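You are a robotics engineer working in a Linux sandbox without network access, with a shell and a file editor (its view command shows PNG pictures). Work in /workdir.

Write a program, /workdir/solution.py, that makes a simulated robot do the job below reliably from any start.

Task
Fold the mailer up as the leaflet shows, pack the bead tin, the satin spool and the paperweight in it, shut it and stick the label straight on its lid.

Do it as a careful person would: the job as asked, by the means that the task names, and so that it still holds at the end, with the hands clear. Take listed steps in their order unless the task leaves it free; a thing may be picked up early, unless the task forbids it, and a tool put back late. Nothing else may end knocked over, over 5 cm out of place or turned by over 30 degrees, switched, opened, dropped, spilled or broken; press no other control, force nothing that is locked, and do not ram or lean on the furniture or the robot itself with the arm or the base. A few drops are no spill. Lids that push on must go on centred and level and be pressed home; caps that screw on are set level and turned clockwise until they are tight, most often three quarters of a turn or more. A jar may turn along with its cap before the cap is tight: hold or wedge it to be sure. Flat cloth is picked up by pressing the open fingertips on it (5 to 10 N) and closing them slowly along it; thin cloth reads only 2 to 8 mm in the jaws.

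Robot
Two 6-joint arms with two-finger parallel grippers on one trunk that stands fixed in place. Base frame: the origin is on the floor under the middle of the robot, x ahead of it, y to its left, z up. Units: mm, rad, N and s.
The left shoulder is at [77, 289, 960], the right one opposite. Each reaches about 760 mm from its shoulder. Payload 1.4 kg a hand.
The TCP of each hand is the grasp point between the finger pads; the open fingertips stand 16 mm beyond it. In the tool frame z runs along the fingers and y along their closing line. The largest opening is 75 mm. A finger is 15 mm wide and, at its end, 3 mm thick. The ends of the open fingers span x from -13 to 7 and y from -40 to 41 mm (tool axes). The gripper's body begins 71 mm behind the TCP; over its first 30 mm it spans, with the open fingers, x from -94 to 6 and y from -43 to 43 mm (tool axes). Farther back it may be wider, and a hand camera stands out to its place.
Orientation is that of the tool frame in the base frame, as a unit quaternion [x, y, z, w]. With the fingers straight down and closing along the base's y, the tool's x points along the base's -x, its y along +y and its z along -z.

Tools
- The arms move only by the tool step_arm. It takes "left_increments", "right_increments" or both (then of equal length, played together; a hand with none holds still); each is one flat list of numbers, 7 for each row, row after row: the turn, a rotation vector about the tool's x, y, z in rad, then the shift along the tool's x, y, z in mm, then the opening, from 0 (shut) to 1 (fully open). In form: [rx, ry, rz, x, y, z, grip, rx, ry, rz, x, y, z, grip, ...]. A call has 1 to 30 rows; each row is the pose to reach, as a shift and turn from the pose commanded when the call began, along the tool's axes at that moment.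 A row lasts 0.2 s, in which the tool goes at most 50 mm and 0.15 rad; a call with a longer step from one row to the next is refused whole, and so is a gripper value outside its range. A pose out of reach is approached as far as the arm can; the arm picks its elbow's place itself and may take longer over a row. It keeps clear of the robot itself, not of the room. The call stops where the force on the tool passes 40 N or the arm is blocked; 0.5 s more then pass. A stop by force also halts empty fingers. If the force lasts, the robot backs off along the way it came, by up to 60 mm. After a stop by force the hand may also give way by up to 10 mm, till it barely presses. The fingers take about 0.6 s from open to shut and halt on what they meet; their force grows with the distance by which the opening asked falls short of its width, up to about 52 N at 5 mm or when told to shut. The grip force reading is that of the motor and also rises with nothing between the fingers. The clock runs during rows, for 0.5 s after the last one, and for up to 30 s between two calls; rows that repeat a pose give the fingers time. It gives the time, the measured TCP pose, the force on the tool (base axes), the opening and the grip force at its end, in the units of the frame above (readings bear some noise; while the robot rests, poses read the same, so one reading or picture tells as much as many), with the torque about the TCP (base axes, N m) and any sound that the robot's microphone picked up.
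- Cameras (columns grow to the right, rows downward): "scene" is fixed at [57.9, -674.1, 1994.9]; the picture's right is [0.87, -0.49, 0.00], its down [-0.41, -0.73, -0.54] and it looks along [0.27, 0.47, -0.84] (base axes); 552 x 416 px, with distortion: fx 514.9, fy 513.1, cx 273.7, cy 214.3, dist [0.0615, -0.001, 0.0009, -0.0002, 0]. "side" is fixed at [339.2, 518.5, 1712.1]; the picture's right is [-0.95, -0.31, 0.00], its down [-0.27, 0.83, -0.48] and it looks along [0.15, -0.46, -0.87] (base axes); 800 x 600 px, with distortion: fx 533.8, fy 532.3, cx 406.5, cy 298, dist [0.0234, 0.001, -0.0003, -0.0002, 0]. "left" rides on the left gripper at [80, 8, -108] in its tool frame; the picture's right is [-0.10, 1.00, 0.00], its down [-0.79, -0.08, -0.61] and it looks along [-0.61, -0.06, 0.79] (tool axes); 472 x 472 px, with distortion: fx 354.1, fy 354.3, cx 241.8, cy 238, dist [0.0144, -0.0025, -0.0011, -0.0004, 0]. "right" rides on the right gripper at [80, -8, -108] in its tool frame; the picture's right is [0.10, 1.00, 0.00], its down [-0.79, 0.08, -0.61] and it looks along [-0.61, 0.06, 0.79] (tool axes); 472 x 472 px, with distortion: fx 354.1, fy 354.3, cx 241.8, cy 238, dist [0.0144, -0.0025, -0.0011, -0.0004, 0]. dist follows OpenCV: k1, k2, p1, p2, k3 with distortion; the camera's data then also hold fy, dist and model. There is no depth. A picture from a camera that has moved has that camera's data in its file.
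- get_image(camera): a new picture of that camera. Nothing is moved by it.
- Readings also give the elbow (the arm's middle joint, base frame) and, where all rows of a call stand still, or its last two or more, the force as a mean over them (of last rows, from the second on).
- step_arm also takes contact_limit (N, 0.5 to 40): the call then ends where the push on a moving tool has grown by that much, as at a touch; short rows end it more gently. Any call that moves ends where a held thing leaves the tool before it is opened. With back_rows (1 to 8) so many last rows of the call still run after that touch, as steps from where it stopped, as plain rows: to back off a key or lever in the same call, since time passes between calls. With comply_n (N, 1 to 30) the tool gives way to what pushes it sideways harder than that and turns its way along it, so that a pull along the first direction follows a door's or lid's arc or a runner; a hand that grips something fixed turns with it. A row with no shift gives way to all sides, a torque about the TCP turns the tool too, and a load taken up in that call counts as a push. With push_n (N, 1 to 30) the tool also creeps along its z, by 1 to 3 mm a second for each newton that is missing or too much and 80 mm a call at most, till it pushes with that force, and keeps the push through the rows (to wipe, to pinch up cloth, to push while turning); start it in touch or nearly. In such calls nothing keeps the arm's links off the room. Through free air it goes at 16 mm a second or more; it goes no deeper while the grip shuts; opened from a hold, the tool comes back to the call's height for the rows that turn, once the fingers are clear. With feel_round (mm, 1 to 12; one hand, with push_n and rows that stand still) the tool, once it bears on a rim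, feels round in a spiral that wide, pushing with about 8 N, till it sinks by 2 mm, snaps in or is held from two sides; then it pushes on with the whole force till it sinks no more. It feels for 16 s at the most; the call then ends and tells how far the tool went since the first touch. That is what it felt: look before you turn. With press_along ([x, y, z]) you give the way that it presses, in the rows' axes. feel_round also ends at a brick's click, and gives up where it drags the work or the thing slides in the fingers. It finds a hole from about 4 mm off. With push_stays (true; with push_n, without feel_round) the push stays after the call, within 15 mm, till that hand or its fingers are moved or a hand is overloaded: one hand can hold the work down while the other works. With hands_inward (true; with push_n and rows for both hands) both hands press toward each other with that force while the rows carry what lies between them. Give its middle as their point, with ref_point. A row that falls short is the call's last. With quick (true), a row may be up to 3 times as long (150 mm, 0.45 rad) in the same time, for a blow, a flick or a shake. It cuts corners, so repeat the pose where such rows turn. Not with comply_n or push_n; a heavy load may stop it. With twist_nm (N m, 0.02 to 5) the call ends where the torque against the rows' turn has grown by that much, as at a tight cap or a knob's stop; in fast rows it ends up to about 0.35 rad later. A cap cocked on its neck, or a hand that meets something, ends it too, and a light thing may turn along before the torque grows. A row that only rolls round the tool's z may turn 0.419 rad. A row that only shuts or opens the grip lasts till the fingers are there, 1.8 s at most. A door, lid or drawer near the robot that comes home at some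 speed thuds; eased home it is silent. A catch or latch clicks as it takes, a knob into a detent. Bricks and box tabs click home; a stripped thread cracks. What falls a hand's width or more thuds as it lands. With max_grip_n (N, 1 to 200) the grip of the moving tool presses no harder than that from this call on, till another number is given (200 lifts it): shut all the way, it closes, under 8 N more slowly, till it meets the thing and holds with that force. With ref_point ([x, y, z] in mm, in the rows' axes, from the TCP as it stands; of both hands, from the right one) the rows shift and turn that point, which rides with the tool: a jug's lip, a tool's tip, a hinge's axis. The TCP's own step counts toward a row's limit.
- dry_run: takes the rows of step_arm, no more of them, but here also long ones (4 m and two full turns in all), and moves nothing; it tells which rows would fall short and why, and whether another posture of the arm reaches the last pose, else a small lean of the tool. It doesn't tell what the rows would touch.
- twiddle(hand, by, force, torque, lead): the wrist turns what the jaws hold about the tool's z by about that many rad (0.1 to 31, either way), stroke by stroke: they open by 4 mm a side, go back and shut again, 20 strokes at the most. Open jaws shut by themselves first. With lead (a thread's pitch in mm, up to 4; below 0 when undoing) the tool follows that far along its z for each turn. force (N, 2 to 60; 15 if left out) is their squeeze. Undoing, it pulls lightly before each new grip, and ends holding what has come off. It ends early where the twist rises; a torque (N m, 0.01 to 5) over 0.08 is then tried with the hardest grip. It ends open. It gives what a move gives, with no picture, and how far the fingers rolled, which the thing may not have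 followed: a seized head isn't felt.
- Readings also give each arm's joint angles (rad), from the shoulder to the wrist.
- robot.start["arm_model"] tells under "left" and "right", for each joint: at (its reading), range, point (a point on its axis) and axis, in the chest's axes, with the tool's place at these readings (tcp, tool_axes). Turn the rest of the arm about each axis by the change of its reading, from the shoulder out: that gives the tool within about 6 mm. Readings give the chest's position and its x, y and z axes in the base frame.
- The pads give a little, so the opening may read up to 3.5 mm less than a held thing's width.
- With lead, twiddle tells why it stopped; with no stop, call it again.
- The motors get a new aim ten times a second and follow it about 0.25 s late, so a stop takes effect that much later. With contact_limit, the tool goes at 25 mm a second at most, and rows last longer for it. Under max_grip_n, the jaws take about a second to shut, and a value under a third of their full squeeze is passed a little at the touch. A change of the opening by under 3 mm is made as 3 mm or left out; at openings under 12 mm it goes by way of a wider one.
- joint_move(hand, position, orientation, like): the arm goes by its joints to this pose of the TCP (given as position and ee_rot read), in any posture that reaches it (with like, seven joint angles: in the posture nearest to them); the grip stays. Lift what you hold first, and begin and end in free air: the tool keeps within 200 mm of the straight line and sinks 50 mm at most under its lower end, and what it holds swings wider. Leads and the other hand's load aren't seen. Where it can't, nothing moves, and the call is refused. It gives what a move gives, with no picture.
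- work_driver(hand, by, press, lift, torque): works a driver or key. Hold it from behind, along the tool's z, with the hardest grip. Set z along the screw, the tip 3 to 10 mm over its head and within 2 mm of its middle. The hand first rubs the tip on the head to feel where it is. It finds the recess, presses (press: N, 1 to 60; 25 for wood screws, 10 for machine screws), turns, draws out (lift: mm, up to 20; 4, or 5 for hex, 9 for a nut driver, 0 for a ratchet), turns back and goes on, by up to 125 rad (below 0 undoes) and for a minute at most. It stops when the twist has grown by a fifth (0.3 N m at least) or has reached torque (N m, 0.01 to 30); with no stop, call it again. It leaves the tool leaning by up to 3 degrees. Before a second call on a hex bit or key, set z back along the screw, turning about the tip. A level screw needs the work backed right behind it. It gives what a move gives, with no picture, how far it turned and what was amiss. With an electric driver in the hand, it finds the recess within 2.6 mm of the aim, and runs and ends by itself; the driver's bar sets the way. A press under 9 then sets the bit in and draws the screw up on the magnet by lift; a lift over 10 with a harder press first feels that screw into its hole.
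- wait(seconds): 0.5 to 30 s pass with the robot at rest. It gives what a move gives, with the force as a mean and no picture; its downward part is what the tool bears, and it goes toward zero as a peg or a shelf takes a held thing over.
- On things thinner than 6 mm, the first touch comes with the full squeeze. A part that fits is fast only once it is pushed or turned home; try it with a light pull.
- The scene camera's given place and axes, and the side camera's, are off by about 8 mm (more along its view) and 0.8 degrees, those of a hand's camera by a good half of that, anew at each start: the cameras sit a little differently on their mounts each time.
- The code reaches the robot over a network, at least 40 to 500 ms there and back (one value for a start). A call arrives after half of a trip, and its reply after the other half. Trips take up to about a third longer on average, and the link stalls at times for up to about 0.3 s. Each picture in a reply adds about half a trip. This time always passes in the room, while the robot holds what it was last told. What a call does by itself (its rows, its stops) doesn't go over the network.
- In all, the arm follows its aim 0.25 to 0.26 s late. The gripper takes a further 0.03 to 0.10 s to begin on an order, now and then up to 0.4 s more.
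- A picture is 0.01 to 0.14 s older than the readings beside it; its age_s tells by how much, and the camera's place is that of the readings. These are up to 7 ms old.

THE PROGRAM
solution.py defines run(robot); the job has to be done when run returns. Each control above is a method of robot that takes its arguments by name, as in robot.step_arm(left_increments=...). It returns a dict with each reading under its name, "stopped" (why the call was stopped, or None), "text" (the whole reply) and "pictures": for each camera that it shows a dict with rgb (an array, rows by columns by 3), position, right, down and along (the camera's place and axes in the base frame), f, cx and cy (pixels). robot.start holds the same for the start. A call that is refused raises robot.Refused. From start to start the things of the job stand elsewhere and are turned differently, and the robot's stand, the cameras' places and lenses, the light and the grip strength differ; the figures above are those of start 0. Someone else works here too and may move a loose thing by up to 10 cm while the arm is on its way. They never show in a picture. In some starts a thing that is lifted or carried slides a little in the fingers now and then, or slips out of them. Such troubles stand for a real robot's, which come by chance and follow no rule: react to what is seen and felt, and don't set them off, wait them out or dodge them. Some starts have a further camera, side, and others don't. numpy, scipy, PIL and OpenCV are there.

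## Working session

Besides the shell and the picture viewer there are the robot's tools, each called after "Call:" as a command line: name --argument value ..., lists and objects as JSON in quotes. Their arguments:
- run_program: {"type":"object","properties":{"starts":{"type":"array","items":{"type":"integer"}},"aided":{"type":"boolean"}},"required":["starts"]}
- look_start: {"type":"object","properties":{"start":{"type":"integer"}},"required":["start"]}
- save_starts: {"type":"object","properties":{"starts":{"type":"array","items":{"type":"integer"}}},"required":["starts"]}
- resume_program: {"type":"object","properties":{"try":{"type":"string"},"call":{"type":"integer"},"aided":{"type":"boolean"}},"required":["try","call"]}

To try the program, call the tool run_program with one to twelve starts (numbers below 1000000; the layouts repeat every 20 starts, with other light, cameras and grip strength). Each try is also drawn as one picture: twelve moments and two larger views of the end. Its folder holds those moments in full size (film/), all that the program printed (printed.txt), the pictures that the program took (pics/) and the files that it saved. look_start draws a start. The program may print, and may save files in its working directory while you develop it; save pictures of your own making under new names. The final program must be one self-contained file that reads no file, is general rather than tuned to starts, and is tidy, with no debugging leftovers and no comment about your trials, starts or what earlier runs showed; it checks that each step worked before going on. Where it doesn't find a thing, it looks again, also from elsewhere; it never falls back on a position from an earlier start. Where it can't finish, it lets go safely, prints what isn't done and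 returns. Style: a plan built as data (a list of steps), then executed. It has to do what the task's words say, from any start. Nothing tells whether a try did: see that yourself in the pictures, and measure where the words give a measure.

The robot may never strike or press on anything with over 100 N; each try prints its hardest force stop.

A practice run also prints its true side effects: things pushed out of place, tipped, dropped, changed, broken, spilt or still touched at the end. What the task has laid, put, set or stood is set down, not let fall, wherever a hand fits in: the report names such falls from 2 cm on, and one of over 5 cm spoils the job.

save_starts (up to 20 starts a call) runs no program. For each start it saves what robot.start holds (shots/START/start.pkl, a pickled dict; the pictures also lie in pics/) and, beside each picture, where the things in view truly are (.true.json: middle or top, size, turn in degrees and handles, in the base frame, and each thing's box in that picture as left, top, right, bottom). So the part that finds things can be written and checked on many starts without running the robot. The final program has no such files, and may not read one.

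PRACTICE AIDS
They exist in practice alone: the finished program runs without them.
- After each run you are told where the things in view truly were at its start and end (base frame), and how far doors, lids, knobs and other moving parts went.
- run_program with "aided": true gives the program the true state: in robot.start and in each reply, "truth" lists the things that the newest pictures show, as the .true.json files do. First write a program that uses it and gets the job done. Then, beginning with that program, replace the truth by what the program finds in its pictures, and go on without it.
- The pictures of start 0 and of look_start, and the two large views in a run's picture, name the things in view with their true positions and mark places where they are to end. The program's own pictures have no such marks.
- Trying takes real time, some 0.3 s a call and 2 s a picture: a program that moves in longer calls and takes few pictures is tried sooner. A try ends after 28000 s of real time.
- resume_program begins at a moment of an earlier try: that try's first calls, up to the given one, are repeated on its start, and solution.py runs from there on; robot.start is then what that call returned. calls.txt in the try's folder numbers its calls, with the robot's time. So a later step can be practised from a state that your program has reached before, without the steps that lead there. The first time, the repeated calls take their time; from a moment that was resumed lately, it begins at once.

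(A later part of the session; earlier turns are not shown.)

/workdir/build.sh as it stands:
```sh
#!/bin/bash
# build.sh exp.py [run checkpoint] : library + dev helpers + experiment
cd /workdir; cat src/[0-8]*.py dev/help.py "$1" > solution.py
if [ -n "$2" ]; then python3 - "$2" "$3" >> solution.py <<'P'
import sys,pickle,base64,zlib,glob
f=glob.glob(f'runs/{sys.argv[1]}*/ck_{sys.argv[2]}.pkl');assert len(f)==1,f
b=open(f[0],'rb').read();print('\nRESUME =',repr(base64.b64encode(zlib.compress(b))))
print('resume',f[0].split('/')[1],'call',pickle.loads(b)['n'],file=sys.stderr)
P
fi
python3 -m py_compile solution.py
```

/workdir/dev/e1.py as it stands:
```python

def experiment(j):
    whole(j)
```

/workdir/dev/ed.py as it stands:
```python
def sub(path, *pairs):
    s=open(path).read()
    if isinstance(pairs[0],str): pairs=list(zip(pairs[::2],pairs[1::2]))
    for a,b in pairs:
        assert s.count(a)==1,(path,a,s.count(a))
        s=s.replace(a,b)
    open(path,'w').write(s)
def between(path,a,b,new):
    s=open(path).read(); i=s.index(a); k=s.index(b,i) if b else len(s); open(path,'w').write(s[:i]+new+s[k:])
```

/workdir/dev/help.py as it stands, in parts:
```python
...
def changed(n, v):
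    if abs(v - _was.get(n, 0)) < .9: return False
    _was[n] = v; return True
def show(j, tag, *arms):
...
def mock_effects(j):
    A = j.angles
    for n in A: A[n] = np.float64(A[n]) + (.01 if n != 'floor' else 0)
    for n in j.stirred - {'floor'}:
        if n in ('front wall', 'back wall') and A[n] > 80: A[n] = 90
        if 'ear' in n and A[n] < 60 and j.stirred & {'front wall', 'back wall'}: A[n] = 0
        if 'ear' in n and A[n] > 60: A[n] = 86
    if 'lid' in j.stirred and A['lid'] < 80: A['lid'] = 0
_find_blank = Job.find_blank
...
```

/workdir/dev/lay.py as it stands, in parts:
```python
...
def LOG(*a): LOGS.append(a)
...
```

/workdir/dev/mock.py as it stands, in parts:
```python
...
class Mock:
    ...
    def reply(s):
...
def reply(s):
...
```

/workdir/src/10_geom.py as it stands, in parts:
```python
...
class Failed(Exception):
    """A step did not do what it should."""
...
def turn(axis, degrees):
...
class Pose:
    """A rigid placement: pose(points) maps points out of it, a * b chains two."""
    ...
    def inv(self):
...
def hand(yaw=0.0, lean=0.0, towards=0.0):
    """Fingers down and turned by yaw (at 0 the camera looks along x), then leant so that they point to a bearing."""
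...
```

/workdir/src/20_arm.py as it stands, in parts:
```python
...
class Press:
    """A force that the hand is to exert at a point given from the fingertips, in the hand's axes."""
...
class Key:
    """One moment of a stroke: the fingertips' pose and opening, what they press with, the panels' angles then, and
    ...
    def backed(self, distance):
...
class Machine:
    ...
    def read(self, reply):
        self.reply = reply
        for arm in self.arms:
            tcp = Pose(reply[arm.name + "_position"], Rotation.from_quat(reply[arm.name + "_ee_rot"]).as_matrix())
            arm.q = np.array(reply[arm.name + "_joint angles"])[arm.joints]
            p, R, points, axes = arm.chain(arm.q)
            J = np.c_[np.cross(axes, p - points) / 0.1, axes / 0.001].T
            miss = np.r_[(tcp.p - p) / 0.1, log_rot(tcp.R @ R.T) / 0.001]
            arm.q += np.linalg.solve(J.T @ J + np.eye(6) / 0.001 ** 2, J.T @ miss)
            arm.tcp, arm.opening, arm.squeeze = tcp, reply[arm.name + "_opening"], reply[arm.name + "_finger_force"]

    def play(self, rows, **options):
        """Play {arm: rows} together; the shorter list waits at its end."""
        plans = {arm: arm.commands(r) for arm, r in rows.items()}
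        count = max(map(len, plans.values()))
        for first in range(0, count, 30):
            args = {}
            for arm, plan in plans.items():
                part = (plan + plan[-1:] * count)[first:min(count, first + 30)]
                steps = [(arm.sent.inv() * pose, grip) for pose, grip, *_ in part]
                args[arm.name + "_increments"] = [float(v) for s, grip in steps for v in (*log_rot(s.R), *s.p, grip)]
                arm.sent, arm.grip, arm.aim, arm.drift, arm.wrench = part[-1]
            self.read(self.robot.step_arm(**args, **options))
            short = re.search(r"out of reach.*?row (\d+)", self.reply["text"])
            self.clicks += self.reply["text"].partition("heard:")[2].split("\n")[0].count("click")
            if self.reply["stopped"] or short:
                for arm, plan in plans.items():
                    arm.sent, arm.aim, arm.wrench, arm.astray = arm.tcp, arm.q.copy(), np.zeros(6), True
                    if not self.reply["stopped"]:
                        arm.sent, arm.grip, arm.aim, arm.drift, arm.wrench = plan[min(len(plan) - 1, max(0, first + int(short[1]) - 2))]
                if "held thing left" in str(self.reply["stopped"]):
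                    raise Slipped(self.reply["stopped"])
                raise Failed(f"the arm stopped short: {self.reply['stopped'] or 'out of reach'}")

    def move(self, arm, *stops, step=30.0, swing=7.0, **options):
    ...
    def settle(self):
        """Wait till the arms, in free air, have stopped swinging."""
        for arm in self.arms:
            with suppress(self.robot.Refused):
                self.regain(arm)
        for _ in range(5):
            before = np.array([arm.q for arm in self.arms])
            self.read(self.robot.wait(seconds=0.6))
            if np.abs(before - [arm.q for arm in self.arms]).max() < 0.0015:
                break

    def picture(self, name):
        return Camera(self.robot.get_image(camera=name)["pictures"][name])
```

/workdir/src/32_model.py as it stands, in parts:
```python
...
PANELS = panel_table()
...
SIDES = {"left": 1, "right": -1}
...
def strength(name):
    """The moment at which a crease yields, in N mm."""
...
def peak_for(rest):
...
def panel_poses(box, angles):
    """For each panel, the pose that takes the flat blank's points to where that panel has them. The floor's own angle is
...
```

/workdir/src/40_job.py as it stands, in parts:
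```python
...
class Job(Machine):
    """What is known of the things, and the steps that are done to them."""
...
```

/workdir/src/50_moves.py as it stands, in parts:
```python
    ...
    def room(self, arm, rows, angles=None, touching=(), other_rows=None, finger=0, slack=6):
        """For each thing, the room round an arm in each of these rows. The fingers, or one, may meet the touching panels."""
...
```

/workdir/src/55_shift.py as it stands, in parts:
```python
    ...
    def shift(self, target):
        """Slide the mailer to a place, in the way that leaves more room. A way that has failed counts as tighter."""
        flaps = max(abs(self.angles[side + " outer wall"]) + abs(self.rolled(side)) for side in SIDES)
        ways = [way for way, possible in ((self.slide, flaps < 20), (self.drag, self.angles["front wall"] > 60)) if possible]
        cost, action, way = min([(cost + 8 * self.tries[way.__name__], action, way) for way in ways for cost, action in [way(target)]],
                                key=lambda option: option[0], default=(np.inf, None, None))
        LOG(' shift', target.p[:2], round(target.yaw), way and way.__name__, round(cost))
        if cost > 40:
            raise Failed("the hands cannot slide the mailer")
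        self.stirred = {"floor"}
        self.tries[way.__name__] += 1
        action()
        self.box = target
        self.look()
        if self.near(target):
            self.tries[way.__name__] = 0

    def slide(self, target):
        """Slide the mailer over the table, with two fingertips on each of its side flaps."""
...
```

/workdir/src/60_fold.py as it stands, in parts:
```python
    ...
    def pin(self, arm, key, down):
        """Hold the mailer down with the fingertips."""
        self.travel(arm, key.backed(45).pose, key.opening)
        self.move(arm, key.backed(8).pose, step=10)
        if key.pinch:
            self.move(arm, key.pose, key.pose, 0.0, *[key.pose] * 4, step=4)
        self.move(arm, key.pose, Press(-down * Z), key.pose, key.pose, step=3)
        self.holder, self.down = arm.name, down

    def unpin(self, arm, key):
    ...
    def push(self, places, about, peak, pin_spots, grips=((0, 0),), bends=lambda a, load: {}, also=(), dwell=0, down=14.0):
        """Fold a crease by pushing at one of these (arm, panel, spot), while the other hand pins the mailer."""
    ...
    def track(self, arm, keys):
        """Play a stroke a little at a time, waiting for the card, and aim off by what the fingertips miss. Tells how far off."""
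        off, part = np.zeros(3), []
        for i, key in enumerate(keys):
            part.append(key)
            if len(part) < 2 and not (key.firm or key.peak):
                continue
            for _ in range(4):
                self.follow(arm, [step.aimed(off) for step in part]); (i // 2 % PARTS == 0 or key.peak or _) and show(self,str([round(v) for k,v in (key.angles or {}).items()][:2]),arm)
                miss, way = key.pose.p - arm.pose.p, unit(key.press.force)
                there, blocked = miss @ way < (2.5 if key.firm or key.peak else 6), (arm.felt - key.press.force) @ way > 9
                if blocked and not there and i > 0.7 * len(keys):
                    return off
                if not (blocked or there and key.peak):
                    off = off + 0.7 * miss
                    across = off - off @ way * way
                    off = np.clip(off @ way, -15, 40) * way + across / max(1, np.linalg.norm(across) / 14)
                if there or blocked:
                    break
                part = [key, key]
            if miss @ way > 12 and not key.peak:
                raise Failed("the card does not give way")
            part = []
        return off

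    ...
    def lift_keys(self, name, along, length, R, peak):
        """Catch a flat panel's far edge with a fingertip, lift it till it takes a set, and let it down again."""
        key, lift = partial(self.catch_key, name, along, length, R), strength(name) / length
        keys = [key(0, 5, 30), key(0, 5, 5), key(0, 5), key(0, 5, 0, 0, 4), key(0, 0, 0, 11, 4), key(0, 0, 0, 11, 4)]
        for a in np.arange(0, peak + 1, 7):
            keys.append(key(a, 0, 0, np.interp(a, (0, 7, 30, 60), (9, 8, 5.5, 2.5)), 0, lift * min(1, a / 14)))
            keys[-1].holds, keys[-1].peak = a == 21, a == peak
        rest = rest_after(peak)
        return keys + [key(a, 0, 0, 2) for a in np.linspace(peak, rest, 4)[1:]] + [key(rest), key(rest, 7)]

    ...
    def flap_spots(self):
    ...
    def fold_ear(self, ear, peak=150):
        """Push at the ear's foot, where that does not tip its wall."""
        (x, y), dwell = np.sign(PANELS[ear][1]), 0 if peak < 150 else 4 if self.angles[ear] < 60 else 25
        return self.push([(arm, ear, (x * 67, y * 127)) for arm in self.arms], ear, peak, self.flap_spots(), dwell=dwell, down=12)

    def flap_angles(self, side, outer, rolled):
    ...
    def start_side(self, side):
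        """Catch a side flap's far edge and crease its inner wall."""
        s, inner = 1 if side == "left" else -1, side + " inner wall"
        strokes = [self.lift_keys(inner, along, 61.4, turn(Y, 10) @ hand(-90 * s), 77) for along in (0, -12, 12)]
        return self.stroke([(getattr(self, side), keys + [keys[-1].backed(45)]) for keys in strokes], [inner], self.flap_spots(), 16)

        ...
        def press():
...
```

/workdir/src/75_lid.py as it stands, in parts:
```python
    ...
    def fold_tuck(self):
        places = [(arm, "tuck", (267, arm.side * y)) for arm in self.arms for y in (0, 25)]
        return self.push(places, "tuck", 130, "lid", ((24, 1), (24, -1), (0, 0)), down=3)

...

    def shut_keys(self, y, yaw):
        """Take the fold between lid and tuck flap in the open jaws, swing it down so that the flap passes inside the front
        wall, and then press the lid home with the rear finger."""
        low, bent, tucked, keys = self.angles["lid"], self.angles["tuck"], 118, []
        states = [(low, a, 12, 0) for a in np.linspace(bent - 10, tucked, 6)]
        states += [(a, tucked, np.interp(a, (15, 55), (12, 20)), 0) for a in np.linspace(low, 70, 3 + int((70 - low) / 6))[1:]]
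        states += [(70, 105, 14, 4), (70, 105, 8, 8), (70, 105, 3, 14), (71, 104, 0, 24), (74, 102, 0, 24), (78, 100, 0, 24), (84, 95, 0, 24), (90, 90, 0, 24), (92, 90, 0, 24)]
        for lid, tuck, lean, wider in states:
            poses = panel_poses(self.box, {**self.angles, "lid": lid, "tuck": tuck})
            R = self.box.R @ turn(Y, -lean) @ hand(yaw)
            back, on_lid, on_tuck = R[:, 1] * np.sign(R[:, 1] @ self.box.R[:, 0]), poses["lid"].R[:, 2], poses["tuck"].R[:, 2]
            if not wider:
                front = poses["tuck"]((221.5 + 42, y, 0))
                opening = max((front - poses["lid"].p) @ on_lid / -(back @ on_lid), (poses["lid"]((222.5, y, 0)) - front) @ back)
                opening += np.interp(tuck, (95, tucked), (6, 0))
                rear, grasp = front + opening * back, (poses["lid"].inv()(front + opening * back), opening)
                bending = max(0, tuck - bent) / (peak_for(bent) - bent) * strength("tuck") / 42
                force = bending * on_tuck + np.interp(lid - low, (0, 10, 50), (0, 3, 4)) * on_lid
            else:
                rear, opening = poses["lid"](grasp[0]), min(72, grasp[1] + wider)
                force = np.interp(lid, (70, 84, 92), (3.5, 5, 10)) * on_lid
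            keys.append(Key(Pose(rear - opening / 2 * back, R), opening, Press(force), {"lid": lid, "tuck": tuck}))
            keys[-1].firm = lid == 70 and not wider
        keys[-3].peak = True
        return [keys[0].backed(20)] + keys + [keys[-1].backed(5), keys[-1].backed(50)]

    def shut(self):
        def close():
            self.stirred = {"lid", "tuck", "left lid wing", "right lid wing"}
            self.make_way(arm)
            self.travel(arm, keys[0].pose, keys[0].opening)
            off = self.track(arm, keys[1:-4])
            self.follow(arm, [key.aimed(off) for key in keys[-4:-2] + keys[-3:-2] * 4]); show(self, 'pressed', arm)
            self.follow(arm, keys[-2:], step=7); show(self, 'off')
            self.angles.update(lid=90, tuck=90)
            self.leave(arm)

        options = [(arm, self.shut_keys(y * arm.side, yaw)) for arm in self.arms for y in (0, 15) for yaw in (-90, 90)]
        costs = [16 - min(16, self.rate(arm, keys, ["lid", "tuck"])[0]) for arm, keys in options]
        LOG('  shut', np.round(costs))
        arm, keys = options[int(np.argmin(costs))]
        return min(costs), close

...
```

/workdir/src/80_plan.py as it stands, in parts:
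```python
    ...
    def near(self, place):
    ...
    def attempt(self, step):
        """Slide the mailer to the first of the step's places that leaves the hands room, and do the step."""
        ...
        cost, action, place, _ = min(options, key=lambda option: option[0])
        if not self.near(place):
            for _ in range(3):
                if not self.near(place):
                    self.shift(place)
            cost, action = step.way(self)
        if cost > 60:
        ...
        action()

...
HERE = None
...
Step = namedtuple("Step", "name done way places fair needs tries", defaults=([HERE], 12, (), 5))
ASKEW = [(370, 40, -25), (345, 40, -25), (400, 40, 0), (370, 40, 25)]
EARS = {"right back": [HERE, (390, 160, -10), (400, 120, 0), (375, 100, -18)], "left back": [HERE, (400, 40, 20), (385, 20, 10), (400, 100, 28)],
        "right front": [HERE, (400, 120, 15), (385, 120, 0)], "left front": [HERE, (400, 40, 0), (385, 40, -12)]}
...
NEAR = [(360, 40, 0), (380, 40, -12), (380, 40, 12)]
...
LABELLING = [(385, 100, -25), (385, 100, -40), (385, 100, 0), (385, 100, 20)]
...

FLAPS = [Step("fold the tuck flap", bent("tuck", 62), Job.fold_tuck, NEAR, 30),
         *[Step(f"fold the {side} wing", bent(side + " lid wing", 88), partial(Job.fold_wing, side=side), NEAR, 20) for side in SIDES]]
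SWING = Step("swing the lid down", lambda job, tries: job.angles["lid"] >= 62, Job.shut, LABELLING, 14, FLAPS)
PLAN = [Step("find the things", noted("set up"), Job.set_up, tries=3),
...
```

```bash
cd /workdir && python3 - <<'P'
exec(open('dev/ed.py').read())
# A: ears
sub('src/60_fold.py','''        """Push at the ear's foot, where that does not tip its wall."""
        (x, y), dwell = np.sign(PANELS[ear][1]), 0 if peak < 150 else 4 if self.angles[ear] < 60 else 25
        return self.push([(arm, ear, (x * 67, y * 127)) for arm in self.arms], ear, peak, self.flap_spots(), dwell=dwell, down=12)
''','''        """Start an ear at its top, where there is most room. Fold it over at its foot, where that does not tip its wall open."""
        (x, y), dwell = np.sign(PANELS[ear][1]), 0 if peak < 150 else 4 if self.angles[ear] < 60 else 25
        spots = [(93, 127), (90, 126)] if peak < 150 else [(67, 127)]
        return self.push([(arm, ear, (x * u, y * v)) for arm in self.arms for u, v in spots], ear, peak, self.flap_spots(), dwell=dwell, down=12)
''',
# pin check
'''            self.move(arm, key.pose, key.pose, 0.0, *[key.pose] * 4, step=4)
''','''            self.move(arm, key.pose, key.pose, 0.0, *[key.pose] * 4, step=4)
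            if arm.opening < 1:
                raise Failed("the fingers have missed the card")
''',
# track
'''                there, blocked = miss @ way < (2.5 if key.firm or key.peak else 6), (arm.felt - key.press.force) @ way > 9
''','''                there = np.linalg.norm(miss) < 3.5 if key.firm else miss @ way < (2.5 if key.peak else 6)
                blocked = (arm.felt - key.press.force) @ way > 9
''',
'''            if miss @ way > 12 and not key.peak:
''','''            if (np.linalg.norm(miss) if key.firm else miss @ way) > 12 and not key.peak:
''',
'''                if blocked and not there and i > 0.7 * len(keys):
''','''                if blocked and not (there or key.firm) and i > 0.7 * len(keys):
''',
# D
'''np.interp(a, (0, 7, 30, 60), (9, 8, 5.5, 2.5))''','''np.interp(a, (0, 7, 42, 70), (9, 8, 7 if peak > 30 else 4.5, 3))''',
'''        strokes = [self.lift_keys(inner, along, 61.4, turn(Y, 10) @ hand(-90 * s), 77) for along in (0, -12, 12)]
''','''        lean = (10, 3, 16)[self.tries[f"crease the {side} side"] % 3]
        strokes = [self.lift_keys(inner, along, 61.4, turn(Y, lean) @ hand(-90 * s), 77) for along in (0, -12, 12, -24, 24)]
''')
sub('src/20_arm.py','''                for arm, plan in plans.items():
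                    arm.sent, arm.aim, arm.wrench, arm.astray = arm.tcp, arm.q.copy(), np.zeros(6), True
                    if not self.reply["stopped"]:
                        arm.sent, arm.grip, arm.aim, arm.drift, arm.wrench = plan[min(len(plan) - 1, max(0, first + int(short[1]) - 2))]
''','''                for arm in self.arms:
                    if self.reply["stopped"] and (arm in plans or arm.name in self.reply["stopped"]):
                        arm.sent, arm.aim, arm.wrench, arm.astray = arm.tcp, arm.q.copy(), np.zeros(6), True
                    elif arm in plans:
                        arm.sent, arm.grip, arm.aim, arm.drift, arm.wrench = plans[arm][np.clip(first + int(short[1]) - 2, 0, len(plans[arm]) - 1)]
                        arm.astray = True
''',
'''            if np.abs(before - [arm.q for arm in self.arms]).max() < 0.0015:
                break
''','''            if np.abs(before - [arm.q for arm in self.arms]).max() < 0.0015:
                break
        for arm in self.arms:
            if np.abs(arm.q - arm.aim).max() > 0.012: LOG('  off aim', arm.name, (arm.q - arm.aim) * 1000)
''')
between('src/75_lid.py','    def shut_keys','    def shut(self)','''    def shut_keys(self, y, yaw, first_lean):
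        """Take the fold between lid and tuck flap in the open jaws, swing it down so that the flap passes inside the front
        wall, and then press the lid home with the rear finger."""
        low, bent, tucked, keys = self.angles["lid"], self.angles["tuck"], 117, []
        lids = [low] * 5 + [*np.linspace(low, max(low, 50), 2 + int(max(0, 50 - low) / 7))[1:], 56, 62, 68]
        tucks = [*np.linspace(bent - 14, tucked - 6, 5), *[tucked] * (len(lids) - 5)]
        states = [(lid, tuck, np.interp(lid, (0, 60), (first_lean, 36)), 0) for lid, tuck in zip(lids, tucks)]
        states += [(68, 105, 25, 4), (68, 105, 14, 11), (68, 105, 5, 20), (70, 104, 0, 28), (74, 102, 0, 28), (78, 100, 0, 28), (84, 95, 0, 28), (90, 90, 0, 28), (92, 90, 0, 28)]
        for lid, tuck, lean, wider in states:
            poses = panel_poses(self.box, {**self.angles, "lid": lid, "tuck": tuck})
            R = self.box.R @ turn(Y, -lean) @ hand(yaw)
            back, on_lid, on_tuck = R[:, 1] * np.sign(R[:, 1] @ self.box.R[:, 0]), poses["lid"].R[:, 2], poses["tuck"].R[:, 2]
            if not wider:
                front = poses["tuck"]((221.5 + 36, y, 0))
                opening = max((front - poses["lid"].p) @ on_lid / -(back @ on_lid), (poses["lid"]((222.5, y, 0)) - front) @ back)
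                opening += np.interp(tuck, (bent - 14, tucked - 6), (8, 0))
                rear, grasp = front + opening * back, (poses["lid"].inv()(front + opening * back), opening)
                bending = max(0, tuck - bent) / (peak_for(bent) - bent) * strength("tuck") / 36
                force = bending * on_tuck + np.interp(lid - low, (0, 10), (0, strength("lid") / (grasp[0][0] - 117))) * on_lid
            else:
                rear, opening = poses["lid"](grasp[0]), min(72, grasp[1] + wider)
                force = np.interp(lid, (68, 84, 92), (3, 4, 9)) * on_lid
            keys.append(Key(Pose(rear - opening / 2 * back, R), opening, Press(force), {"lid": lid, "tuck": tuck}))
            keys[-1].firm = not wider and lid in (50, 68)
        keys[-3].peak = True
        return [keys[0].backed(25)] + keys + [keys[-1].backed(5), keys[-1].backed(50)]

''')
sub('src/75_lid.py','''        options = [(arm, self.shut_keys(y * arm.side, yaw)) for arm in self.arms for y in (0, 15) for yaw in (-90, 90)]
''','''        options = [(arm, self.shut_keys(y * arm.side, yaw, lean)) for lean in (-4, 4, 12) for arm in self.arms for y in (0, 15) for yaw in (-90, 90)]
''','"tuck", 130, "lid", ((24, 1), (24, -1), (0, 0)), down=3)','"tuck", 158, "lid", ((24, 1), (24, -1), (0, 0)), dwell=2, down=3)')
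sub('src/80_plan.py','''        if not self.near(place):
            for _ in range(3):
                if not self.near(place):
                    self.shift(place)
''','''        if not self.near(place):
            for _ in range(3):
                if self.near(place) or not self.shift(place):
                    break
''',
'"left back": [HERE, (400, 40, 20), (385, 20, 10), (400, 100, 28)]','"left back": [HERE, (385, 20, 8), (400, 40, 20), (385, 20, -5), (400, 100, 28)]',
'''FLAPS = [Step("fold the tuck flap", bent("tuck", 62), Job.fold_tuck, NEAR, 30),
         *[Step(f"fold the {side} wing", bent(side + " lid wing", 88), partial(Job.fold_wing, side=side), NEAR, 20) for side in SIDES]]
SWING = Step("swing the lid down", lambda job, tries: job.angles["lid"] >= 62, Job.shut, LABELLING, 14, FLAPS)''',
'''WINGS = [Step(f"fold the {side} wing", bent(side + " lid wing", 88), partial(Job.fold_wing, side=side), NEAR, 20) for side in SIDES]
SWING = Step("swing the lid down", lambda job, tries: job.angles["lid"] >= 62, Job.shut, LABELLING, 14, WINGS)''',
'''        *FLAPS,
''','''        Step("fold the tuck flap", bent("tuck", 74), Job.fold_tuck, NEAR, 30),
        *WINGS,
''')
sub('src/55_shift.py','''leaves more room. A way that has failed counts as tighter."""''','''leaves more room, if there is one. A way that has failed counts as tighter."""''',
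'''            raise Failed("the hands cannot slide the mailer")
''','''            return False
''','''            self.tries[way.__name__] = 0
''','''            self.tries[way.__name__] = 0
        return True
''')
P
export OMP_NUM_THREADS=1 OPENBLAS_NUM_THREADS=1
B='fw=89 bw=89 Lfe=90 Lbe=90 Low=90 Lwt=90 Liw=90 Rfe=90 Rbe=90 Row=90 Rwt=90 Riw=90'
PACKED=1 V=1 python3 dev/lay.py 'j.shut()' "$B tuck=86 Llidwg=94 Rlidwg=94" '[(385,100,-25),(385,100,0),(360,40,0)]' '[18,9]' | cut -c1-200 &
PACKED=1 V=1 python3 dev/lay.py 'j.fold_tuck()' "$B" 'NEAR' '[18,9]' | cut -c1-300; wait
PACKED=1 python3 dev/lay.py 'detail(j.left,0,j.shut_keys(0,-90,-4),["lid","tuck"])' "$B tuck=86 Llidwg=94 Rlidwg=94" '[(385,100,-25)]' '[18]' | cut -c1-220
```

```text
('  shut', array([116., 116., 116., 116., 116., 116., 116., 116.,   6.,   0.,   4.,   0., 116., 116., 116., 116.,   0.,   0.,   0.,   0., 116., 116., 116., 116.]))
('  shut', array([116., 116., 116., 116., 116., 116., 116., 116., 116., 116.,   9., 116., 116., 116., 116., 116.,   0., 116.,   0., 116., 116., 116., 116., 116.]))
('  shut', array([116., 116., 116., 116., 116., 116., 116., 116., 116., 116., 116., 116., 116., 116., 116., 116.,   0., 116.,   0., 116., 116.,   9., 116.,   0.]))
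18 385,100:  0 | 385,100:  0 | 360, 40:  0
('  shut', array([116., 116., 116., 116., 116., 116., 116., 116.,   6.,   0.,   4.,   0., 116., 116., 116., 116.,   0.,   0.,   0.,   0., 116., 116., 116., 116.]))
('  shut', array([116., 116., 116., 116., 116., 116., 116., 116., 116., 116.,   9., 116., 116., 116., 116., 116.,   0., 116.,   0., 116., 116., 116., 116., 116.]))
('  shut', array([116., 116., 116., 116., 116., 116., 116., 116., 116., 116.,   6., 116., 116., 116., 116., 116.,   0., 116.,   0., 116., 116., 116., 116., 116.]))
 9 385,100:  0 | 385,100:  0 | 360, 80:  0
('  push', 'tuck', 158, [np.float64(0.2), np.float64(1.4), np.float64(0.6), np.float64(0.2), np.float64(1.4), np.float64(0.5), np.float64(1.4), np.float64(0.2), np.float64(0.6), np.float64(1.4), np.float64(0.2), np.float64(972.6)], np.float64(13.219649690014508), ('tuck', (24, -1), np.float64(-0.021
('  push', 'tuck', 158, [np.float64(0.2), np.float64(973.3), np.float64(0.7), np.float64(0.2), np.float64(972.7), np.float64(0.7), np.float64(1.9), np.float64(0.2), np.float64(0.6), np.float64(1.5), np.float64(0.2), np.float64(0.5)], np.float64(13.21928393613564), ('tuck', (24, -1), np.float64(-0.02
('  push', 'tuck', 158, [np.float64(0.2), np.float64(1.7), np.float64(0.8), np.float64(0.2), np.float64(1.3), np.float64(0.5), np.float64(973.2), np.float64(0.2), np.float64(0.7), np.float64(0.6), np.float64(0.2), np.float64(0.7)], np.float64(13.220353057949275), ('tuck', (24, 1), np.float64(-0.0211
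18 360, 40: 13 | 380, 40: 13 | 380, 40: 13
('  push', 'tuck', 158, [np.float64(0.2), np.float64(1.4), np.float64(0.5), np.float64(0.2), np.float64(973.4), np.float64(0.5), np.float64(1.9), np.float64(0.2), np.float64(0.6), np.float64(973.7), np.float64(0.2), np.float64(0.6)], np.float64(13.219374172845338), ('tuck', (24, -1), np.float64(-0.0
('  push', 'tuck', 158, [np.float64(0.2), np.float64(0.5), np.float64(0.7), np.float64(0.2), np.float64(0.2), np.float64(0.7), np.float64(2.0), np.float64(0.4), np.float64(0.6), np.float64(2.1), np.float64(0.2), np.float64(0.6)], np.float64(13.21864542722769), ('tuck', (24, -1), np.float64(-0.021170
('  push', 'tuck', 158, [np.float64(0.2), np.float64(1.3), np.float64(0.4), np.float64(0.2), np.float64(1.3), np.float64(0.4), np.float64(1.4), np.float64(0.4), np.float64(0.9), np.float64(1.3), np.float64(0.4), np.float64(0.9)], np.float64(13.221184146563692), ('tuck', (24, -1), np.float64(-0.02117
 9 360, 80: 13 | 380, 90: 13 | 380, 90: 13
[0, 72] [ 47.   0. 205.] z [-0.1  0.  -1. ] x [-0.  1.  0.] at [0. 0. 0.] 0 -0.27 [ 0.7  0.9  0.5  1.8  1.5 -1.3] [(82, 'right lid wing'), (83, 'stand'), (90, 'left lid wing')]
[0, 72] [ 45.   0. 180.] z [-0.1  0.  -1. ] x [-0.  1.  0.] at [0. 0. 0.] 0 -0.1 [ 0.7  0.9  0.8  1.6  1.5 -1.3] [(66, 'right lid wing'), (69, 'tuck'), (80, 'left lid wing')]
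[0, 82] [ 43.   0. 174.] z [-0.1  0.  -1. ] x [-0.  1.  0.] at [0. 0. 0.] 0 -0.06 [ 0.7  0.8  0.8  1.6  1.5 -1.3] [(63, 'right lid wing'), (72, 'tuck'), (79, 'left lid wing')]
[0, 92] [ 41.   0. 168.] z [-0.1  0.  -1. ] x [-0.  1.  0.] at [0. 0. 0.] 0 -0.03 [ 0.7  0.8  0.9  1.6  1.5 -1.3] [(59, 'right lid wing'), (72, 'tuck'), (74, 'lid')]
[0, 101] [ 41.   0. 162.] z [-0.1  0.  -1. ] x [-0.  1.  0.] at [0. 0. 0.] 0 0.0 [ 0.7  0.8  0.9  1.5  1.5 -1.3] [(55, 'right lid wing'), (67, 'tuck'), (68, 'lid')]
[0, 111] [ 40.   0. 156.] z [-0.1  0.  -1. ] x [-0.  1.  0.] at [0. 0. 0.] 0 0.03 [ 0.7  0.8  0.9  1.5  1.5 -1.3] [(52, 'right lid wing'), (61, 'tuck'), (62, 'lid')]
[6, 117] [ 31.   0. 150.] z [ 0. -0. -1.] x [-0.  1. -0.] at [0. 0. 0.] 0 0.22 [ 0.7  0.7  1.2  1.3  1.6 -1.3] [(46, 'right lid wing'), (56, 'tuck'), (57, 'lid')]
[12, 117] [ 22.   0. 146.] z [ 0.1  0.  -1. ] x [-0.  1. -0.] at [0. 0. 0.] 0 0.38 [ 0.7  0.6  1.4  1.2  1.6 -1.3] [(43, 'right lid wing'), (55, 'tuck'), (56, 'lid')]
[19, 117] [ 14.   0. 142.] z [ 0.1  0.  -1. ] x [-0.  1. -0.] at [0. 0. 0.] 0 0.53 [ 0.7  0.5  1.6  1.   1.6 -1.3] [(40, 'right lid wing'), (54, 'tuck'), (55, 'lid')]
[25, 117] [  6.   0. 136.] z [ 0.2  0.  -1. ] x [-0.  1. -0.] at [0. 0. 0.] 0 0.67 [ 0.7  0.4  1.7  0.9  1.6 -1.3] [(37, 'right lid wing'), (53, 'tuck'), (54, 'lid')]
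[31, 117] [ -1.   0. 130.] z [ 0.3  0.  -1. ] x [-0.  1. -0.] at [0. 0. 0.] 0 0.8 [ 0.7  0.3  1.9  0.7  1.6 -1.3] [(33, 'right lid wing'), (51, 'tuck'), (52, 'lid')]
[38, 117] [ -8.   0. 123.] z [ 0.4 -0.  -0.9] x [-0.  1. -0.] at [0. 0. 0.] 0 0.81 [ 0.7  0.3  2.   0.6  1.7 -1.3] [(31, 'right lid wing'), (50, 'tuck'), (51, 'lid')]
[44, 117] [-13.   0. 115.] z [ 0.4  0.  -0.9] x [-0.  1. -0.] at [0. 0. 0.] 0 0.82 [ 0.8  0.2  2.1  0.4  1.7 -1.2] [(34, 'right lid wing'), (49, 'tuck'), (50, 'lid')]
[50, 117] [-18.   0. 107.] z [ 0.5 -0.  -0.9] x [-0.  1. -0.] at [0. 0. 0.] 0 0.81 [ 0.8  0.2  2.2  0.3  1.7 -1.2] [(37, 'right lid wing'), (47, 'front wall'), (48, 'tuck')]
[56, 117] [-21.   0.  98.] z [ 0.5 -0.  -0.8] x [-0.  1. -0.] at [0. 0. 0.] 0 0.71 [ 0.8  0.2  2.3  0.1  1.8 -1.2] [(37, 'front wall'), (39, 'right lid wing'), (47, 'tuck')]
[62, 117] [-24.   0.  90.] z [ 0.6 -0.  -0.8] x [-0.  1. -0.] at [0. 0. 0.] 0 0.64 [ 0.8  0.2  2.4 -0.   1.8 -1.2] [(26, 'front wall'), (39, 'right lid wing'), (46, 'tuck')]
[68, 117] [-24.   0.  80.] z [ 0.6 -0.  -0.8] x [-0.  1. -0.] at [0. 0. 0.] 0 0.62 [ 0.8  0.2  2.4 -0.   1.8 -1.2] [(16, 'front wall'), (30, 'right lid wing'), (43, 'left lid wing')]
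[68, 105] [-28.   0.  83.] z [ 0.4  0.  -0.9] x [-0.  1. -0.] at [0. 0. 0.] 0 0.81 [ 0.8  0.3  2.2  0.3  1.7 -1.2] [(22, 'front wall'), (31, 'right lid wing'), (48, 'lid')]
[68, 105] [-32.   0.  86.] z [ 0.2 -0.  -1. ] x [-0.  1. -0.] at [0. 0. 0.] 0 0.82 [ 0.8  0.3  2.   0.6  1.6 -1.2] [(31, 'front wall'), (43, 'right lid wing'), (53, 'lid')]
[68, 105] [-37.   0.  89.] z [ 0.1 -0.  -1. ] x [-0.  1. -0.] at [0. 0. 0.] 0 0.71 [ 0.7  0.4  1.9  0.8  1.6 -1.3] [(41, 'front wall'), (41, 'right lid wing'), (57, 'lid')]
[70, 104] [-42.   0.  90.] z [ 0.  0. -1.] x [-0.  1.  0.] at [0. 0. 0.] 0 0.59 [ 0.7  0.5  1.8  0.9  1.6 -1.3] [(43, 'right lid wing'), (48, 'front wall'), (61, 'lid')]
[74, 102] [-44.   0.  85.] z [ 0.  0. -1.] x [-0.  1.  0.] at [0. 0. 0.] 0 0.61 [ 0.7  0.5  1.8  0.9  1.6 -1.3] [(45, 'front wall'), (50, 'right lid wing'), (64, 'lid')]
[78, 100] [-45.   0.  81.] z [ 0.  0. -1.] x [-0.  1.  0.] at [0. 0. 0.] 0 0.63 [ 0.7  0.5  1.8  0.9  1.6 -1.3] [(42, 'front wall'), (52, 'right lid wing'), (66, 'lid')]
[84, 95] [-47.   0.  74.] z [ 0.  0. -1.] x [-0.  1.  0.] at [0. 0. 0.] 0 0.65 [ 0.7  0.5  1.8  0.9  1.6 -1.3] [(38, 'front wall'), (55, 'right lid wing'), (70, 'lid')]
[90, 90] [-47.   0.  66.] z [ 0.  0. -1.] x [-0.  1.  0.] at [0. 0. 0.] 0 0.68 [ 0.7  0.5  1.8  0.9  1.6 -1.3] [(35, 'front wall'), (60, 'right lid wing'), (66, 'right inner wall')]
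[92, 90] [-47.   0.  64.] z [ 0.  0. -1.] x [-0.  1.  0.] at [0. 0. 0.] 0 0.69 [ 0.7  0.5  1.8  0.8  1.6 -1.3] [(34, 'front wall'), (61, 'right lid wing'), (64, 'right inner wall')]
[92, 90] [-47.   0.  69.] z [ 0.  0. -1.] x [-0.  1.  0.] at [0. 0. 0.] 0 0.67 [ 0.7  0.5  1.8  0.9  1.6 -1.3] [(36, 'front wall'), (64, 'right lid wing'), (67, 'right inner wall')]
[92, 90] [-47.   0. 114.] z [ 0.  0. -1.] x [-0.  1.  0.] at [0. 0. 0.] 0 0.51 [ 0.7  0.4  1.7  1.   1.6 -1.3] [(71, 'front wall'), (92, 'right lid wing'), (93, 'back wall')]
18 385,100:  0
```

```bash
cd /workdir && export OMP_NUM_THREADS=1 OPENBLAS_NUM_THREADS=1 && python3 - <<'P'
exec(open('dev/ed.py').read())
sub('dev/help.py',"""    if 'lid' in j.stirred and A['lid'] < 80""","""    for w, e in (('back', -24), ('front', -12)):
        for s in SIDES:
            if w + ' wall' in j.stirred and A[w + ' wall'] > 80 and A[f'{s} {w} ear'] < 20: A[f'{s} {w} ear'] = e
    if 'lid' in j.stirred and A['lid'] < 80""")
P
./build.sh dev/e1.py && (MD=/tmp/mock4 timeout 550 python3 dev/mock.py 4 & MD=/tmp/mock14 timeout 550 python3 dev/mock.py 14; wait); ./sum.sh /tmp/mock4 | sed -E 's/ > [^;]*;/;/g'; ./sum.sh /tmp/mock14 | sed -E 's/ > [^;]*;/;/g'
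```

```text
roll the right side: the fingers have missed the card
roll the right side: the fingers have missed the card
roll the right side: the fingers have missed the card
roll the right side: the fingers have missed the card
roll the right side: the fingers have missed the card
STOP could not roll the right side
mock 14 t 800 cpu 88 ok
roll the right side: the fingers have missed the card
roll the right side: the fingers have missed the card
roll the right side: the fingers have missed the card
roll the right side: the fingers have missed the card
roll the right side: the fingers have missed the card
STOP could not roll the right side
mock 4 t 807 cpu 94 ok
== /tmp/mock4
start back wall@3 c7 SL; start front wall@39 c6; lift front wall@63 c2; lift back wall@79 c1; raise back wall@95 c1; start right back ear@111 c3; right back ear@126 c7; start left back ear@142 c7; left back ear@160 c5; right front ear@178 c8; left front ear@196 c4; crease right side@216 c15 c10 SL travel left 3 left lid wing 13; roll right side@243 c13 c6 DR !! roll the right side the fingers have missed the card; roll right side 1@262 c13 c15 c6 !! roll the right side the fingers have missed the card; roll right side 2@271 c15 c6 !! roll the right side the fingers have missed the card; roll right side 3@280 c15 c6 !! roll the right side the fingers have missed the card; roll right side 4@289 c6 !! roll the right side the fingers have missed the card STOP could not roll the right side > 
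== /tmp/mock14
start back wall@3 c6 SL; start front wall@39 c5 SL; lift front wall@76 c2; lift back wall@92 c1; raise back wall@108 c2; start right back ear@125 c4; right back ear@140 c8; start left back ear@156 c6; left back ear@174 c5; right front ear@192 c8; left front ear@210 c3; crease right side@230 c14; roll right side@244 c8 DR !! roll the right side the fingers have missed the card; roll right side 1@261 c9 !! roll the right side the fingers have missed the card; roll right side 2@268 c9 !! roll the right side the fingers have missed the card; roll right side 3@275 c9 !! roll the right side the fingers have missed the card; roll right side 4@282 c14 c9 !! roll the right side the fingers have missed the card STOP could not roll the right side > 
```

Call:
run_program --starts '[64,74,79,78,69,70,66,48,71,60,62,76]' --aided true

```text
start 64: the program ran to its end; ended at 2368 s after 902 calls; force stops 0; side effects: none; picture: runs/094_start64/film.png
truly, at the start (base frame, mm): mailer middle [371.0, 108.0, 742.0], turned -102.0 degrees; bead tin middle [391.0, -178.0, 758.0], turned -76.0 degrees; mailer inside top [375.0, 108.0, 743.0], turned -102.0 degrees; satin spool middle [303.0, -190.0, 758.0], turned -76.0 degrees; paperweight middle [475.0, -152.0, 758.0], turned -70.0 degrees; label middle [368.0, 478.0, 815.0], turned -97.0 degrees; mailer right inner wall middle [332.0, -77.0, 742.0], turned to -0.1 degrees (shut 90.0, open 0.0); mailer left outer wall middle [397.0, 226.0, 742.0], turned to -0.0 degrees (shut 90.0, open 0.0); mailer front wall middle [288.0, 126.0, 742.0], turned to -0.0 degrees (shut 90.0, open 0.0); mailer left front ear middle [312.0, 232.0, 742.0], turned to -0.0 degrees (shut 90.0, open 0.0);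 mailer right wall top middle [339.0, -43.0, 742.0], turned to -0.0 degrees (shut 90.0, open 0.0); order picking board middle [389.0, -173.0, 745.0], turned -76.0 degrees; mailer left wall top middle [404.0, 260.0, 742.0], turned to 0.0 degrees (shut 90.0, open 0.0); mailer right outer wall middle [346.0, -9.0, 742.0], turned to 0.0 degrees (shut 90.0, open 0.0); mailer left back ear middle [476.0, 197.0, 742.0], turned to 0.0 degrees (shut 90.0, open 0.0); mailer back wall middle [455.0, 91.0, 741.0], turned to 0.1 degrees (shut 90.0, open 0.0)
truly, at the end (base frame, mm): mailer middle [388.0, 49.0, 741.0], turned -110.0 degrees; bead tin middle [390.0, -178.0, 758.0], turned -76.0 degrees; mailer inside top [392.0, 48.0, 743.0], turned -110.0 degrees; satin spool middle [303.0, -190.0, 758.0], turned -76.0 degrees; paperweight middle [475.0, -152.0, 758.0], turned -70.0 degrees; label middle [368.0, 478.0, 815.0], turned -97.0 degrees; mailer right lid wing middle [406.0, -63.0, 857.0], turned to -2.0 degrees (shut 90.0, open 0.0); mailer tuck flap middle [438.0, 32.0, 937.0], turned to 0.3 degrees (shut 90.0, open 0.0); mailer left inner wall middle [421.0, 142.0, 808.0], turned to 74.3 degrees (shut 90.0, open 0.0); mailer right wall top middle [359.0, -31.0, 805.0], turned to 88.5 degrees (shut 90.0, open 0.0); mailer left lid wing middle [474.0, 125.0, 857.0], turned to -5.5 degrees (shut 90.0, open 0.0); mailer left wall top middle [431.0, 170.0, 795.0], turned to 34.6 degrees (shut 90.0, open 0.0); mailer left front ear middle [388.0, 140.0, 772.0], turned to 89.3 degrees (shut 90.0, open 0.0); mailer right outer wall middle [358.0, -34.0, 773.0], turned to 89.6 degrees (shut 90.0, open 0.0); mailer right inner wall middle [361.0, -27.0, 774.0], turned to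 90.8 degrees (shut 90.0, open 0.0); mailer front wall middle [337.0, 68.0, 773.0], turned to 90.2 degrees (shut 90.0, open 0.0)
truly, parts that move: mailer right inner wall turns from 90 (shut) to 0 (open) degrees: -0.1 at the start, -0.4 to 110.4 on the way, 90.8 at the end; mailer left outer wall turns from 90 (shut) to 0 (open) degrees: -0 at the start, -0.1 to 90.5 on the way, 51.9 at the end; mailer front wall turns from 90 (shut) to 0 (open) degrees: -0 at the start, -0.1 to 150.2 on the way, 90.2 at the end; mailer left front ear turns from 90 (shut) to 0 (open) degrees: -0 at the start, -35.9 to 154.3 on the way, 89.3 at the end; mailer right wall top turns from 90 (shut) to 0 (open) degrees: -0 at the start, -0.6 to 98.9 on the way, 88.5 at the end; mailer left wall top turns from 90 (shut) to 0 (open) degrees: 0 at the start, -0.7 to 60.7 on the way, 34.6 at the end; mailer right outer wall turns from 90 (shut) to 0 (open) degrees: 0 at the start, -9.2 to 90.4 on the way, 89.6 at the end; mailer left back ear turns from 90 (shut) to 0 (open) degrees: 0 at the start, -36.7 to 149.3 on the way, 86.8 at the end
STOP could not roll the left side

start 74: the program ran to its end; ended at 2036 s after 776 calls; force stops 0; side effects: none; picture: runs/094_start74/film.png
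truly, at the start (base frame, mm): mailer middle [356.0, 108.0, 741.0], turned -88.0 degrees; bead tin middle [399.0, -214.0, 758.0], turned -74.0 degrees; mailer inside top [360.0, 108.0, 743.0], turned -88.0 degrees; satin spool middle [312.0, -230.0, 758.0], turned -74.0 degrees; paperweight middle [482.0, -185.0, 758.0], turned -68.0 degrees; label middle [371.0, 424.0, 815.0], turned -107.0 degrees; mailer left outer wall middle [352.0, 228.0, 741.0], turned to -0.0 degrees (shut 90.0, open 0.0); mailer left wall top middle [350.0, 263.0, 741.0], turned to 0.0 degrees (shut 90.0, open 0.0); mailer left front ear middle [268.0, 213.0, 741.0], turned to -0.0 degrees (shut 90.0, open 0.0); mailer left back ear middle [436.0, 220.0, 741.0], turned to 0.0 degrees (shut 90.0, open 0.0); mailer front wall middle [271.0, 105.0, 741.0], turned to 0.0 degrees (shut 90.0, open 0.0); mailer back wall middle [442.0, 111.0, 741.0], turned to -0.0 degrees (shut 90.0, open 0.0); mailer left inner wall middle [349.0, 297.0, 741.0], turned to 0.0 degrees (shut 90.0, open 0.0); mailer left lid wing middle [522.0, 215.0, 741.0], turned to 0.0 degrees (shut 90.0, open 0.0); mailer lid middle [526.0, 115.0, 741.0], turned to -0.0 degrees (shut 90.0, open 0.0); mailer right outer wall middle [361.0, -12.0, 741.0], turned to -0.0 degrees (shut 90.0, open 0.0)
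truly, at the end (base frame, mm): mailer middle [377.0, 95.0, 741.0], turned -84.0 degrees; bead tin middle [399.0, -214.0, 758.0], turned -74.0 degrees; mailer inside top [381.0, 95.0, 743.0], turned -84.0 degrees; satin spool middle [312.0, -230.0, 758.0], turned -74.0 degrees; paperweight middle [482.0, -185.0, 758.0], turned -68.0 degrees; label middle [371.0, 424.0, 815.0], turned -107.0 degrees; mailer left lid wing middle [434.0, 201.0, 856.0], turned to -0.8 degrees (shut 90.0, open 0.0); mailer tuck flap middle [452.0, 102.0, 936.0], turned to 0.2 degrees (shut 90.0, open 0.0); mailer left front ear middle [337.0, 176.0, 773.0], turned to 90.2 degrees (shut 90.0, open 0.0); mailer lid middle [444.0, 101.0, 856.0], turned to 0.1 degrees (shut 90.0, open 0.0); mailer left inner wall middle [359.0, 283.0, 742.0], turned to -0.0 degrees (shut 90.0, open 0.0); mailer left back ear middle [402.0, 184.0, 774.0], turned to 85.1 degrees (shut 90.0, open 0.0); mailer left wall top middle [362.0, 249.0, 742.0], turned to 0.0 degrees (shut 90.0, open 0.0); mailer right inner wall middle [387.0, -4.0, 809.0], turned to 73.0 degrees (shut 90.0, open 0.0); mailer right lid wing middle [454.0, 1.0, 856.0], turned to 0.1 degrees (shut 90.0, open 0.0); mailer left outer wall middle [366.0, 214.0, 742.0], turned to 0.3 degrees (shut 90.0, open 0.0)
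truly, parts that move: mailer left outer wall turns from 90 (shut) to 0 (open) degrees: -0 at the start, -0.1 to 2.2 on the way, 0.3 at the end; mailer left wall top turns from 90 (shut) to 0 (open) degrees: 0 at the start, -0.7 to 0.8 on the way, 0 at the end; mailer left front ear turns from 90 (shut) to 0 (open) degrees: -0 at the start, -53.4 to 155 on the way, 90.2 at the end; mailer left back ear turns from 90 (shut) to 0 (open) degrees: 0 at the start, -31.7 to 146.9 on the way, 85.1 at the end; mailer front wall turns from 90 (shut) to 0 (open) degrees: 0 at the start, 0 to 154.9 on the way, 86 at the end; mailer back wall turns from 90 (shut) to 0 (open) degrees: -0 at the start, -0 to 149.1 on the way, 83.6 at the end; mailer left inner wall turns from 90 (shut) to 0 (open) degrees: 0 at the start, -0.5 to 0.8 on the way, -0 at the end; mailer left lid wing turns from 90 (shut) to 0 (open) degrees: 0 at the start, -1.4 to 0 on the way, -0.8 at the end
roll the right side: the card does not give way
STOP could not roll the right side

start 79: the program ran to its end; ended at 2397 s after 942 calls; force stops 0; side effects: none; picture: runs/094_start79/film.png
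truly, at the start (base frame, mm): mailer middle [303.0, 193.0, 741.0], turned -57.0 degrees; bead tin middle [375.0, -124.0, 758.0], turned -83.0 degrees; mailer inside top [307.0, 195.0, 743.0], turned -57.0 degrees; satin spool middle [287.0, -126.0, 758.0], turned -83.0 degrees; paperweight middle [462.0, -109.0, 758.0], turned -77.0 degrees; label middle [299.0, 531.0, 815.0], turned -95.0 degrees; mailer left outer wall middle [238.0, 293.0, 741.0], turned to -0.0 degrees (shut 90.0, open 0.0); mailer left back ear middle [314.0, 330.0, 741.0], turned to 0.0 degrees (shut 90.0, open 0.0); mailer back wall middle [375.0, 240.0, 741.0], turned to -0.0 degrees (shut 90.0, open 0.0); mailer left wall top middle [219.0, 322.0, 741.0], turned to 0.0 degrees (shut 90.0, open 0.0); mailer left front ear middle [173.0, 238.0, 741.0], turned to -0.0 degrees (shut 90.0, open 0.0); mailer left inner wall middle [200.0, 351.0, 741.0], turned to 0.0 degrees (shut 90.0, open 0.0); mailer front wall middle [232.0, 146.0, 741.0], turned to 0.0 degrees (shut 90.0, open 0.0); mailer left lid wing middle [390.0, 369.0, 741.0], turned to 0.0 degrees (shut 90.0, open 0.0); mailer lid middle [445.0, 286.0, 741.0], turned to -0.0 degrees (shut 90.0, open 0.0); mailer right back ear middle [433.0, 148.0, 741.0], turned to 0.0 degrees (shut 90.0, open 0.0)
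truly, at the end (base frame, mm): mailer middle [419.0, 86.0, 741.0], turned -109.0 degrees; bead tin middle [375.0, -124.0, 758.0], turned -83.0 degrees; mailer inside top [423.0, 85.0, 743.0], turned -109.0 degrees; satin spool middle [287.0, -126.0, 758.0], turned -83.0 degrees; paperweight middle [462.0, -109.0, 758.0], turned -77.0 degrees; label middle [299.0, 532.0, 815.0], turned -95.0 degrees; mailer right lid wing middle [440.0, -27.0, 857.0], turned to 0.0 degrees (shut 90.0, open 0.0); mailer tuck flap middle [472.0, 68.0, 937.0], turned to 0.4 degrees (shut 90.0, open 0.0); mailer right wall top middle [392.0, 5.0, 805.0], turned to 88.1 degrees (shut 90.0, open 0.0); mailer left inner wall middle [450.0, 179.0, 808.0], turned to 74.8 degrees (shut 90.0, open 0.0); mailer left lid wing middle [504.0, 163.0, 857.0], turned to -0.4 degrees (shut 90.0, open 0.0); mailer left wall top middle [460.0, 207.0, 795.0], turned to 34.8 degrees (shut 90.0, open 0.0); mailer left front ear middle [418.0, 177.0, 771.0], turned to 88.4 degrees (shut 90.0, open 0.0); order picking board middle [375.0, -119.0, 744.0], turned -83.0 degrees; mailer right outer wall middle [391.0, 2.0, 773.0], turned to 89.6 degrees (shut 90.0, open 0.0); mailer front wall middle [368.0, 103.0, 773.0], turned to 90.3 degrees (shut 90.0, open 0.0)
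truly, parts that move: mailer left outer wall turns from 90 (shut) to 0 (open) degrees: -0 at the start, -8.1 to 90.5 on the way, 51.9 at the end; mailer left back ear turns from 90 (shut) to 0 (open) degrees: 0 at the start, -23.9 to 146.8 on the way, 86.1 at the end; mailer back wall turns from 90 (shut) to 0 (open) degrees: -0 at the start, -0 to 152.5 on the way, 89.4 at the end; mailer left wall top turns from 90 (shut) to 0 (open) degrees: 0 at the start, -0.5 to 61 on the way, 34.8 at the end; mailer left front ear turns from 90 (shut) to 0 (open) degrees: -0 at the start, -39.4 to 152.4 on the way, 88.4 at the end; mailer left inner wall turns from 90 (shut) to 0 (open) degrees: 0 at the start, -0.3 to 138.9 on the way, 74.8 at the end; mailer front wall turns from 90 (shut) to 0 (open) degrees: 0 at the start, 0 to 150.9 on the way, 90.3 at the end; mailer left lid wing turns from 90 (shut) to 0 (open) degrees: 0 at the start, -4.6 to 0 on the way, -0.4 at the end
crease the right side: the card's edge keeps slipping off the finger
STOP could not roll the left side

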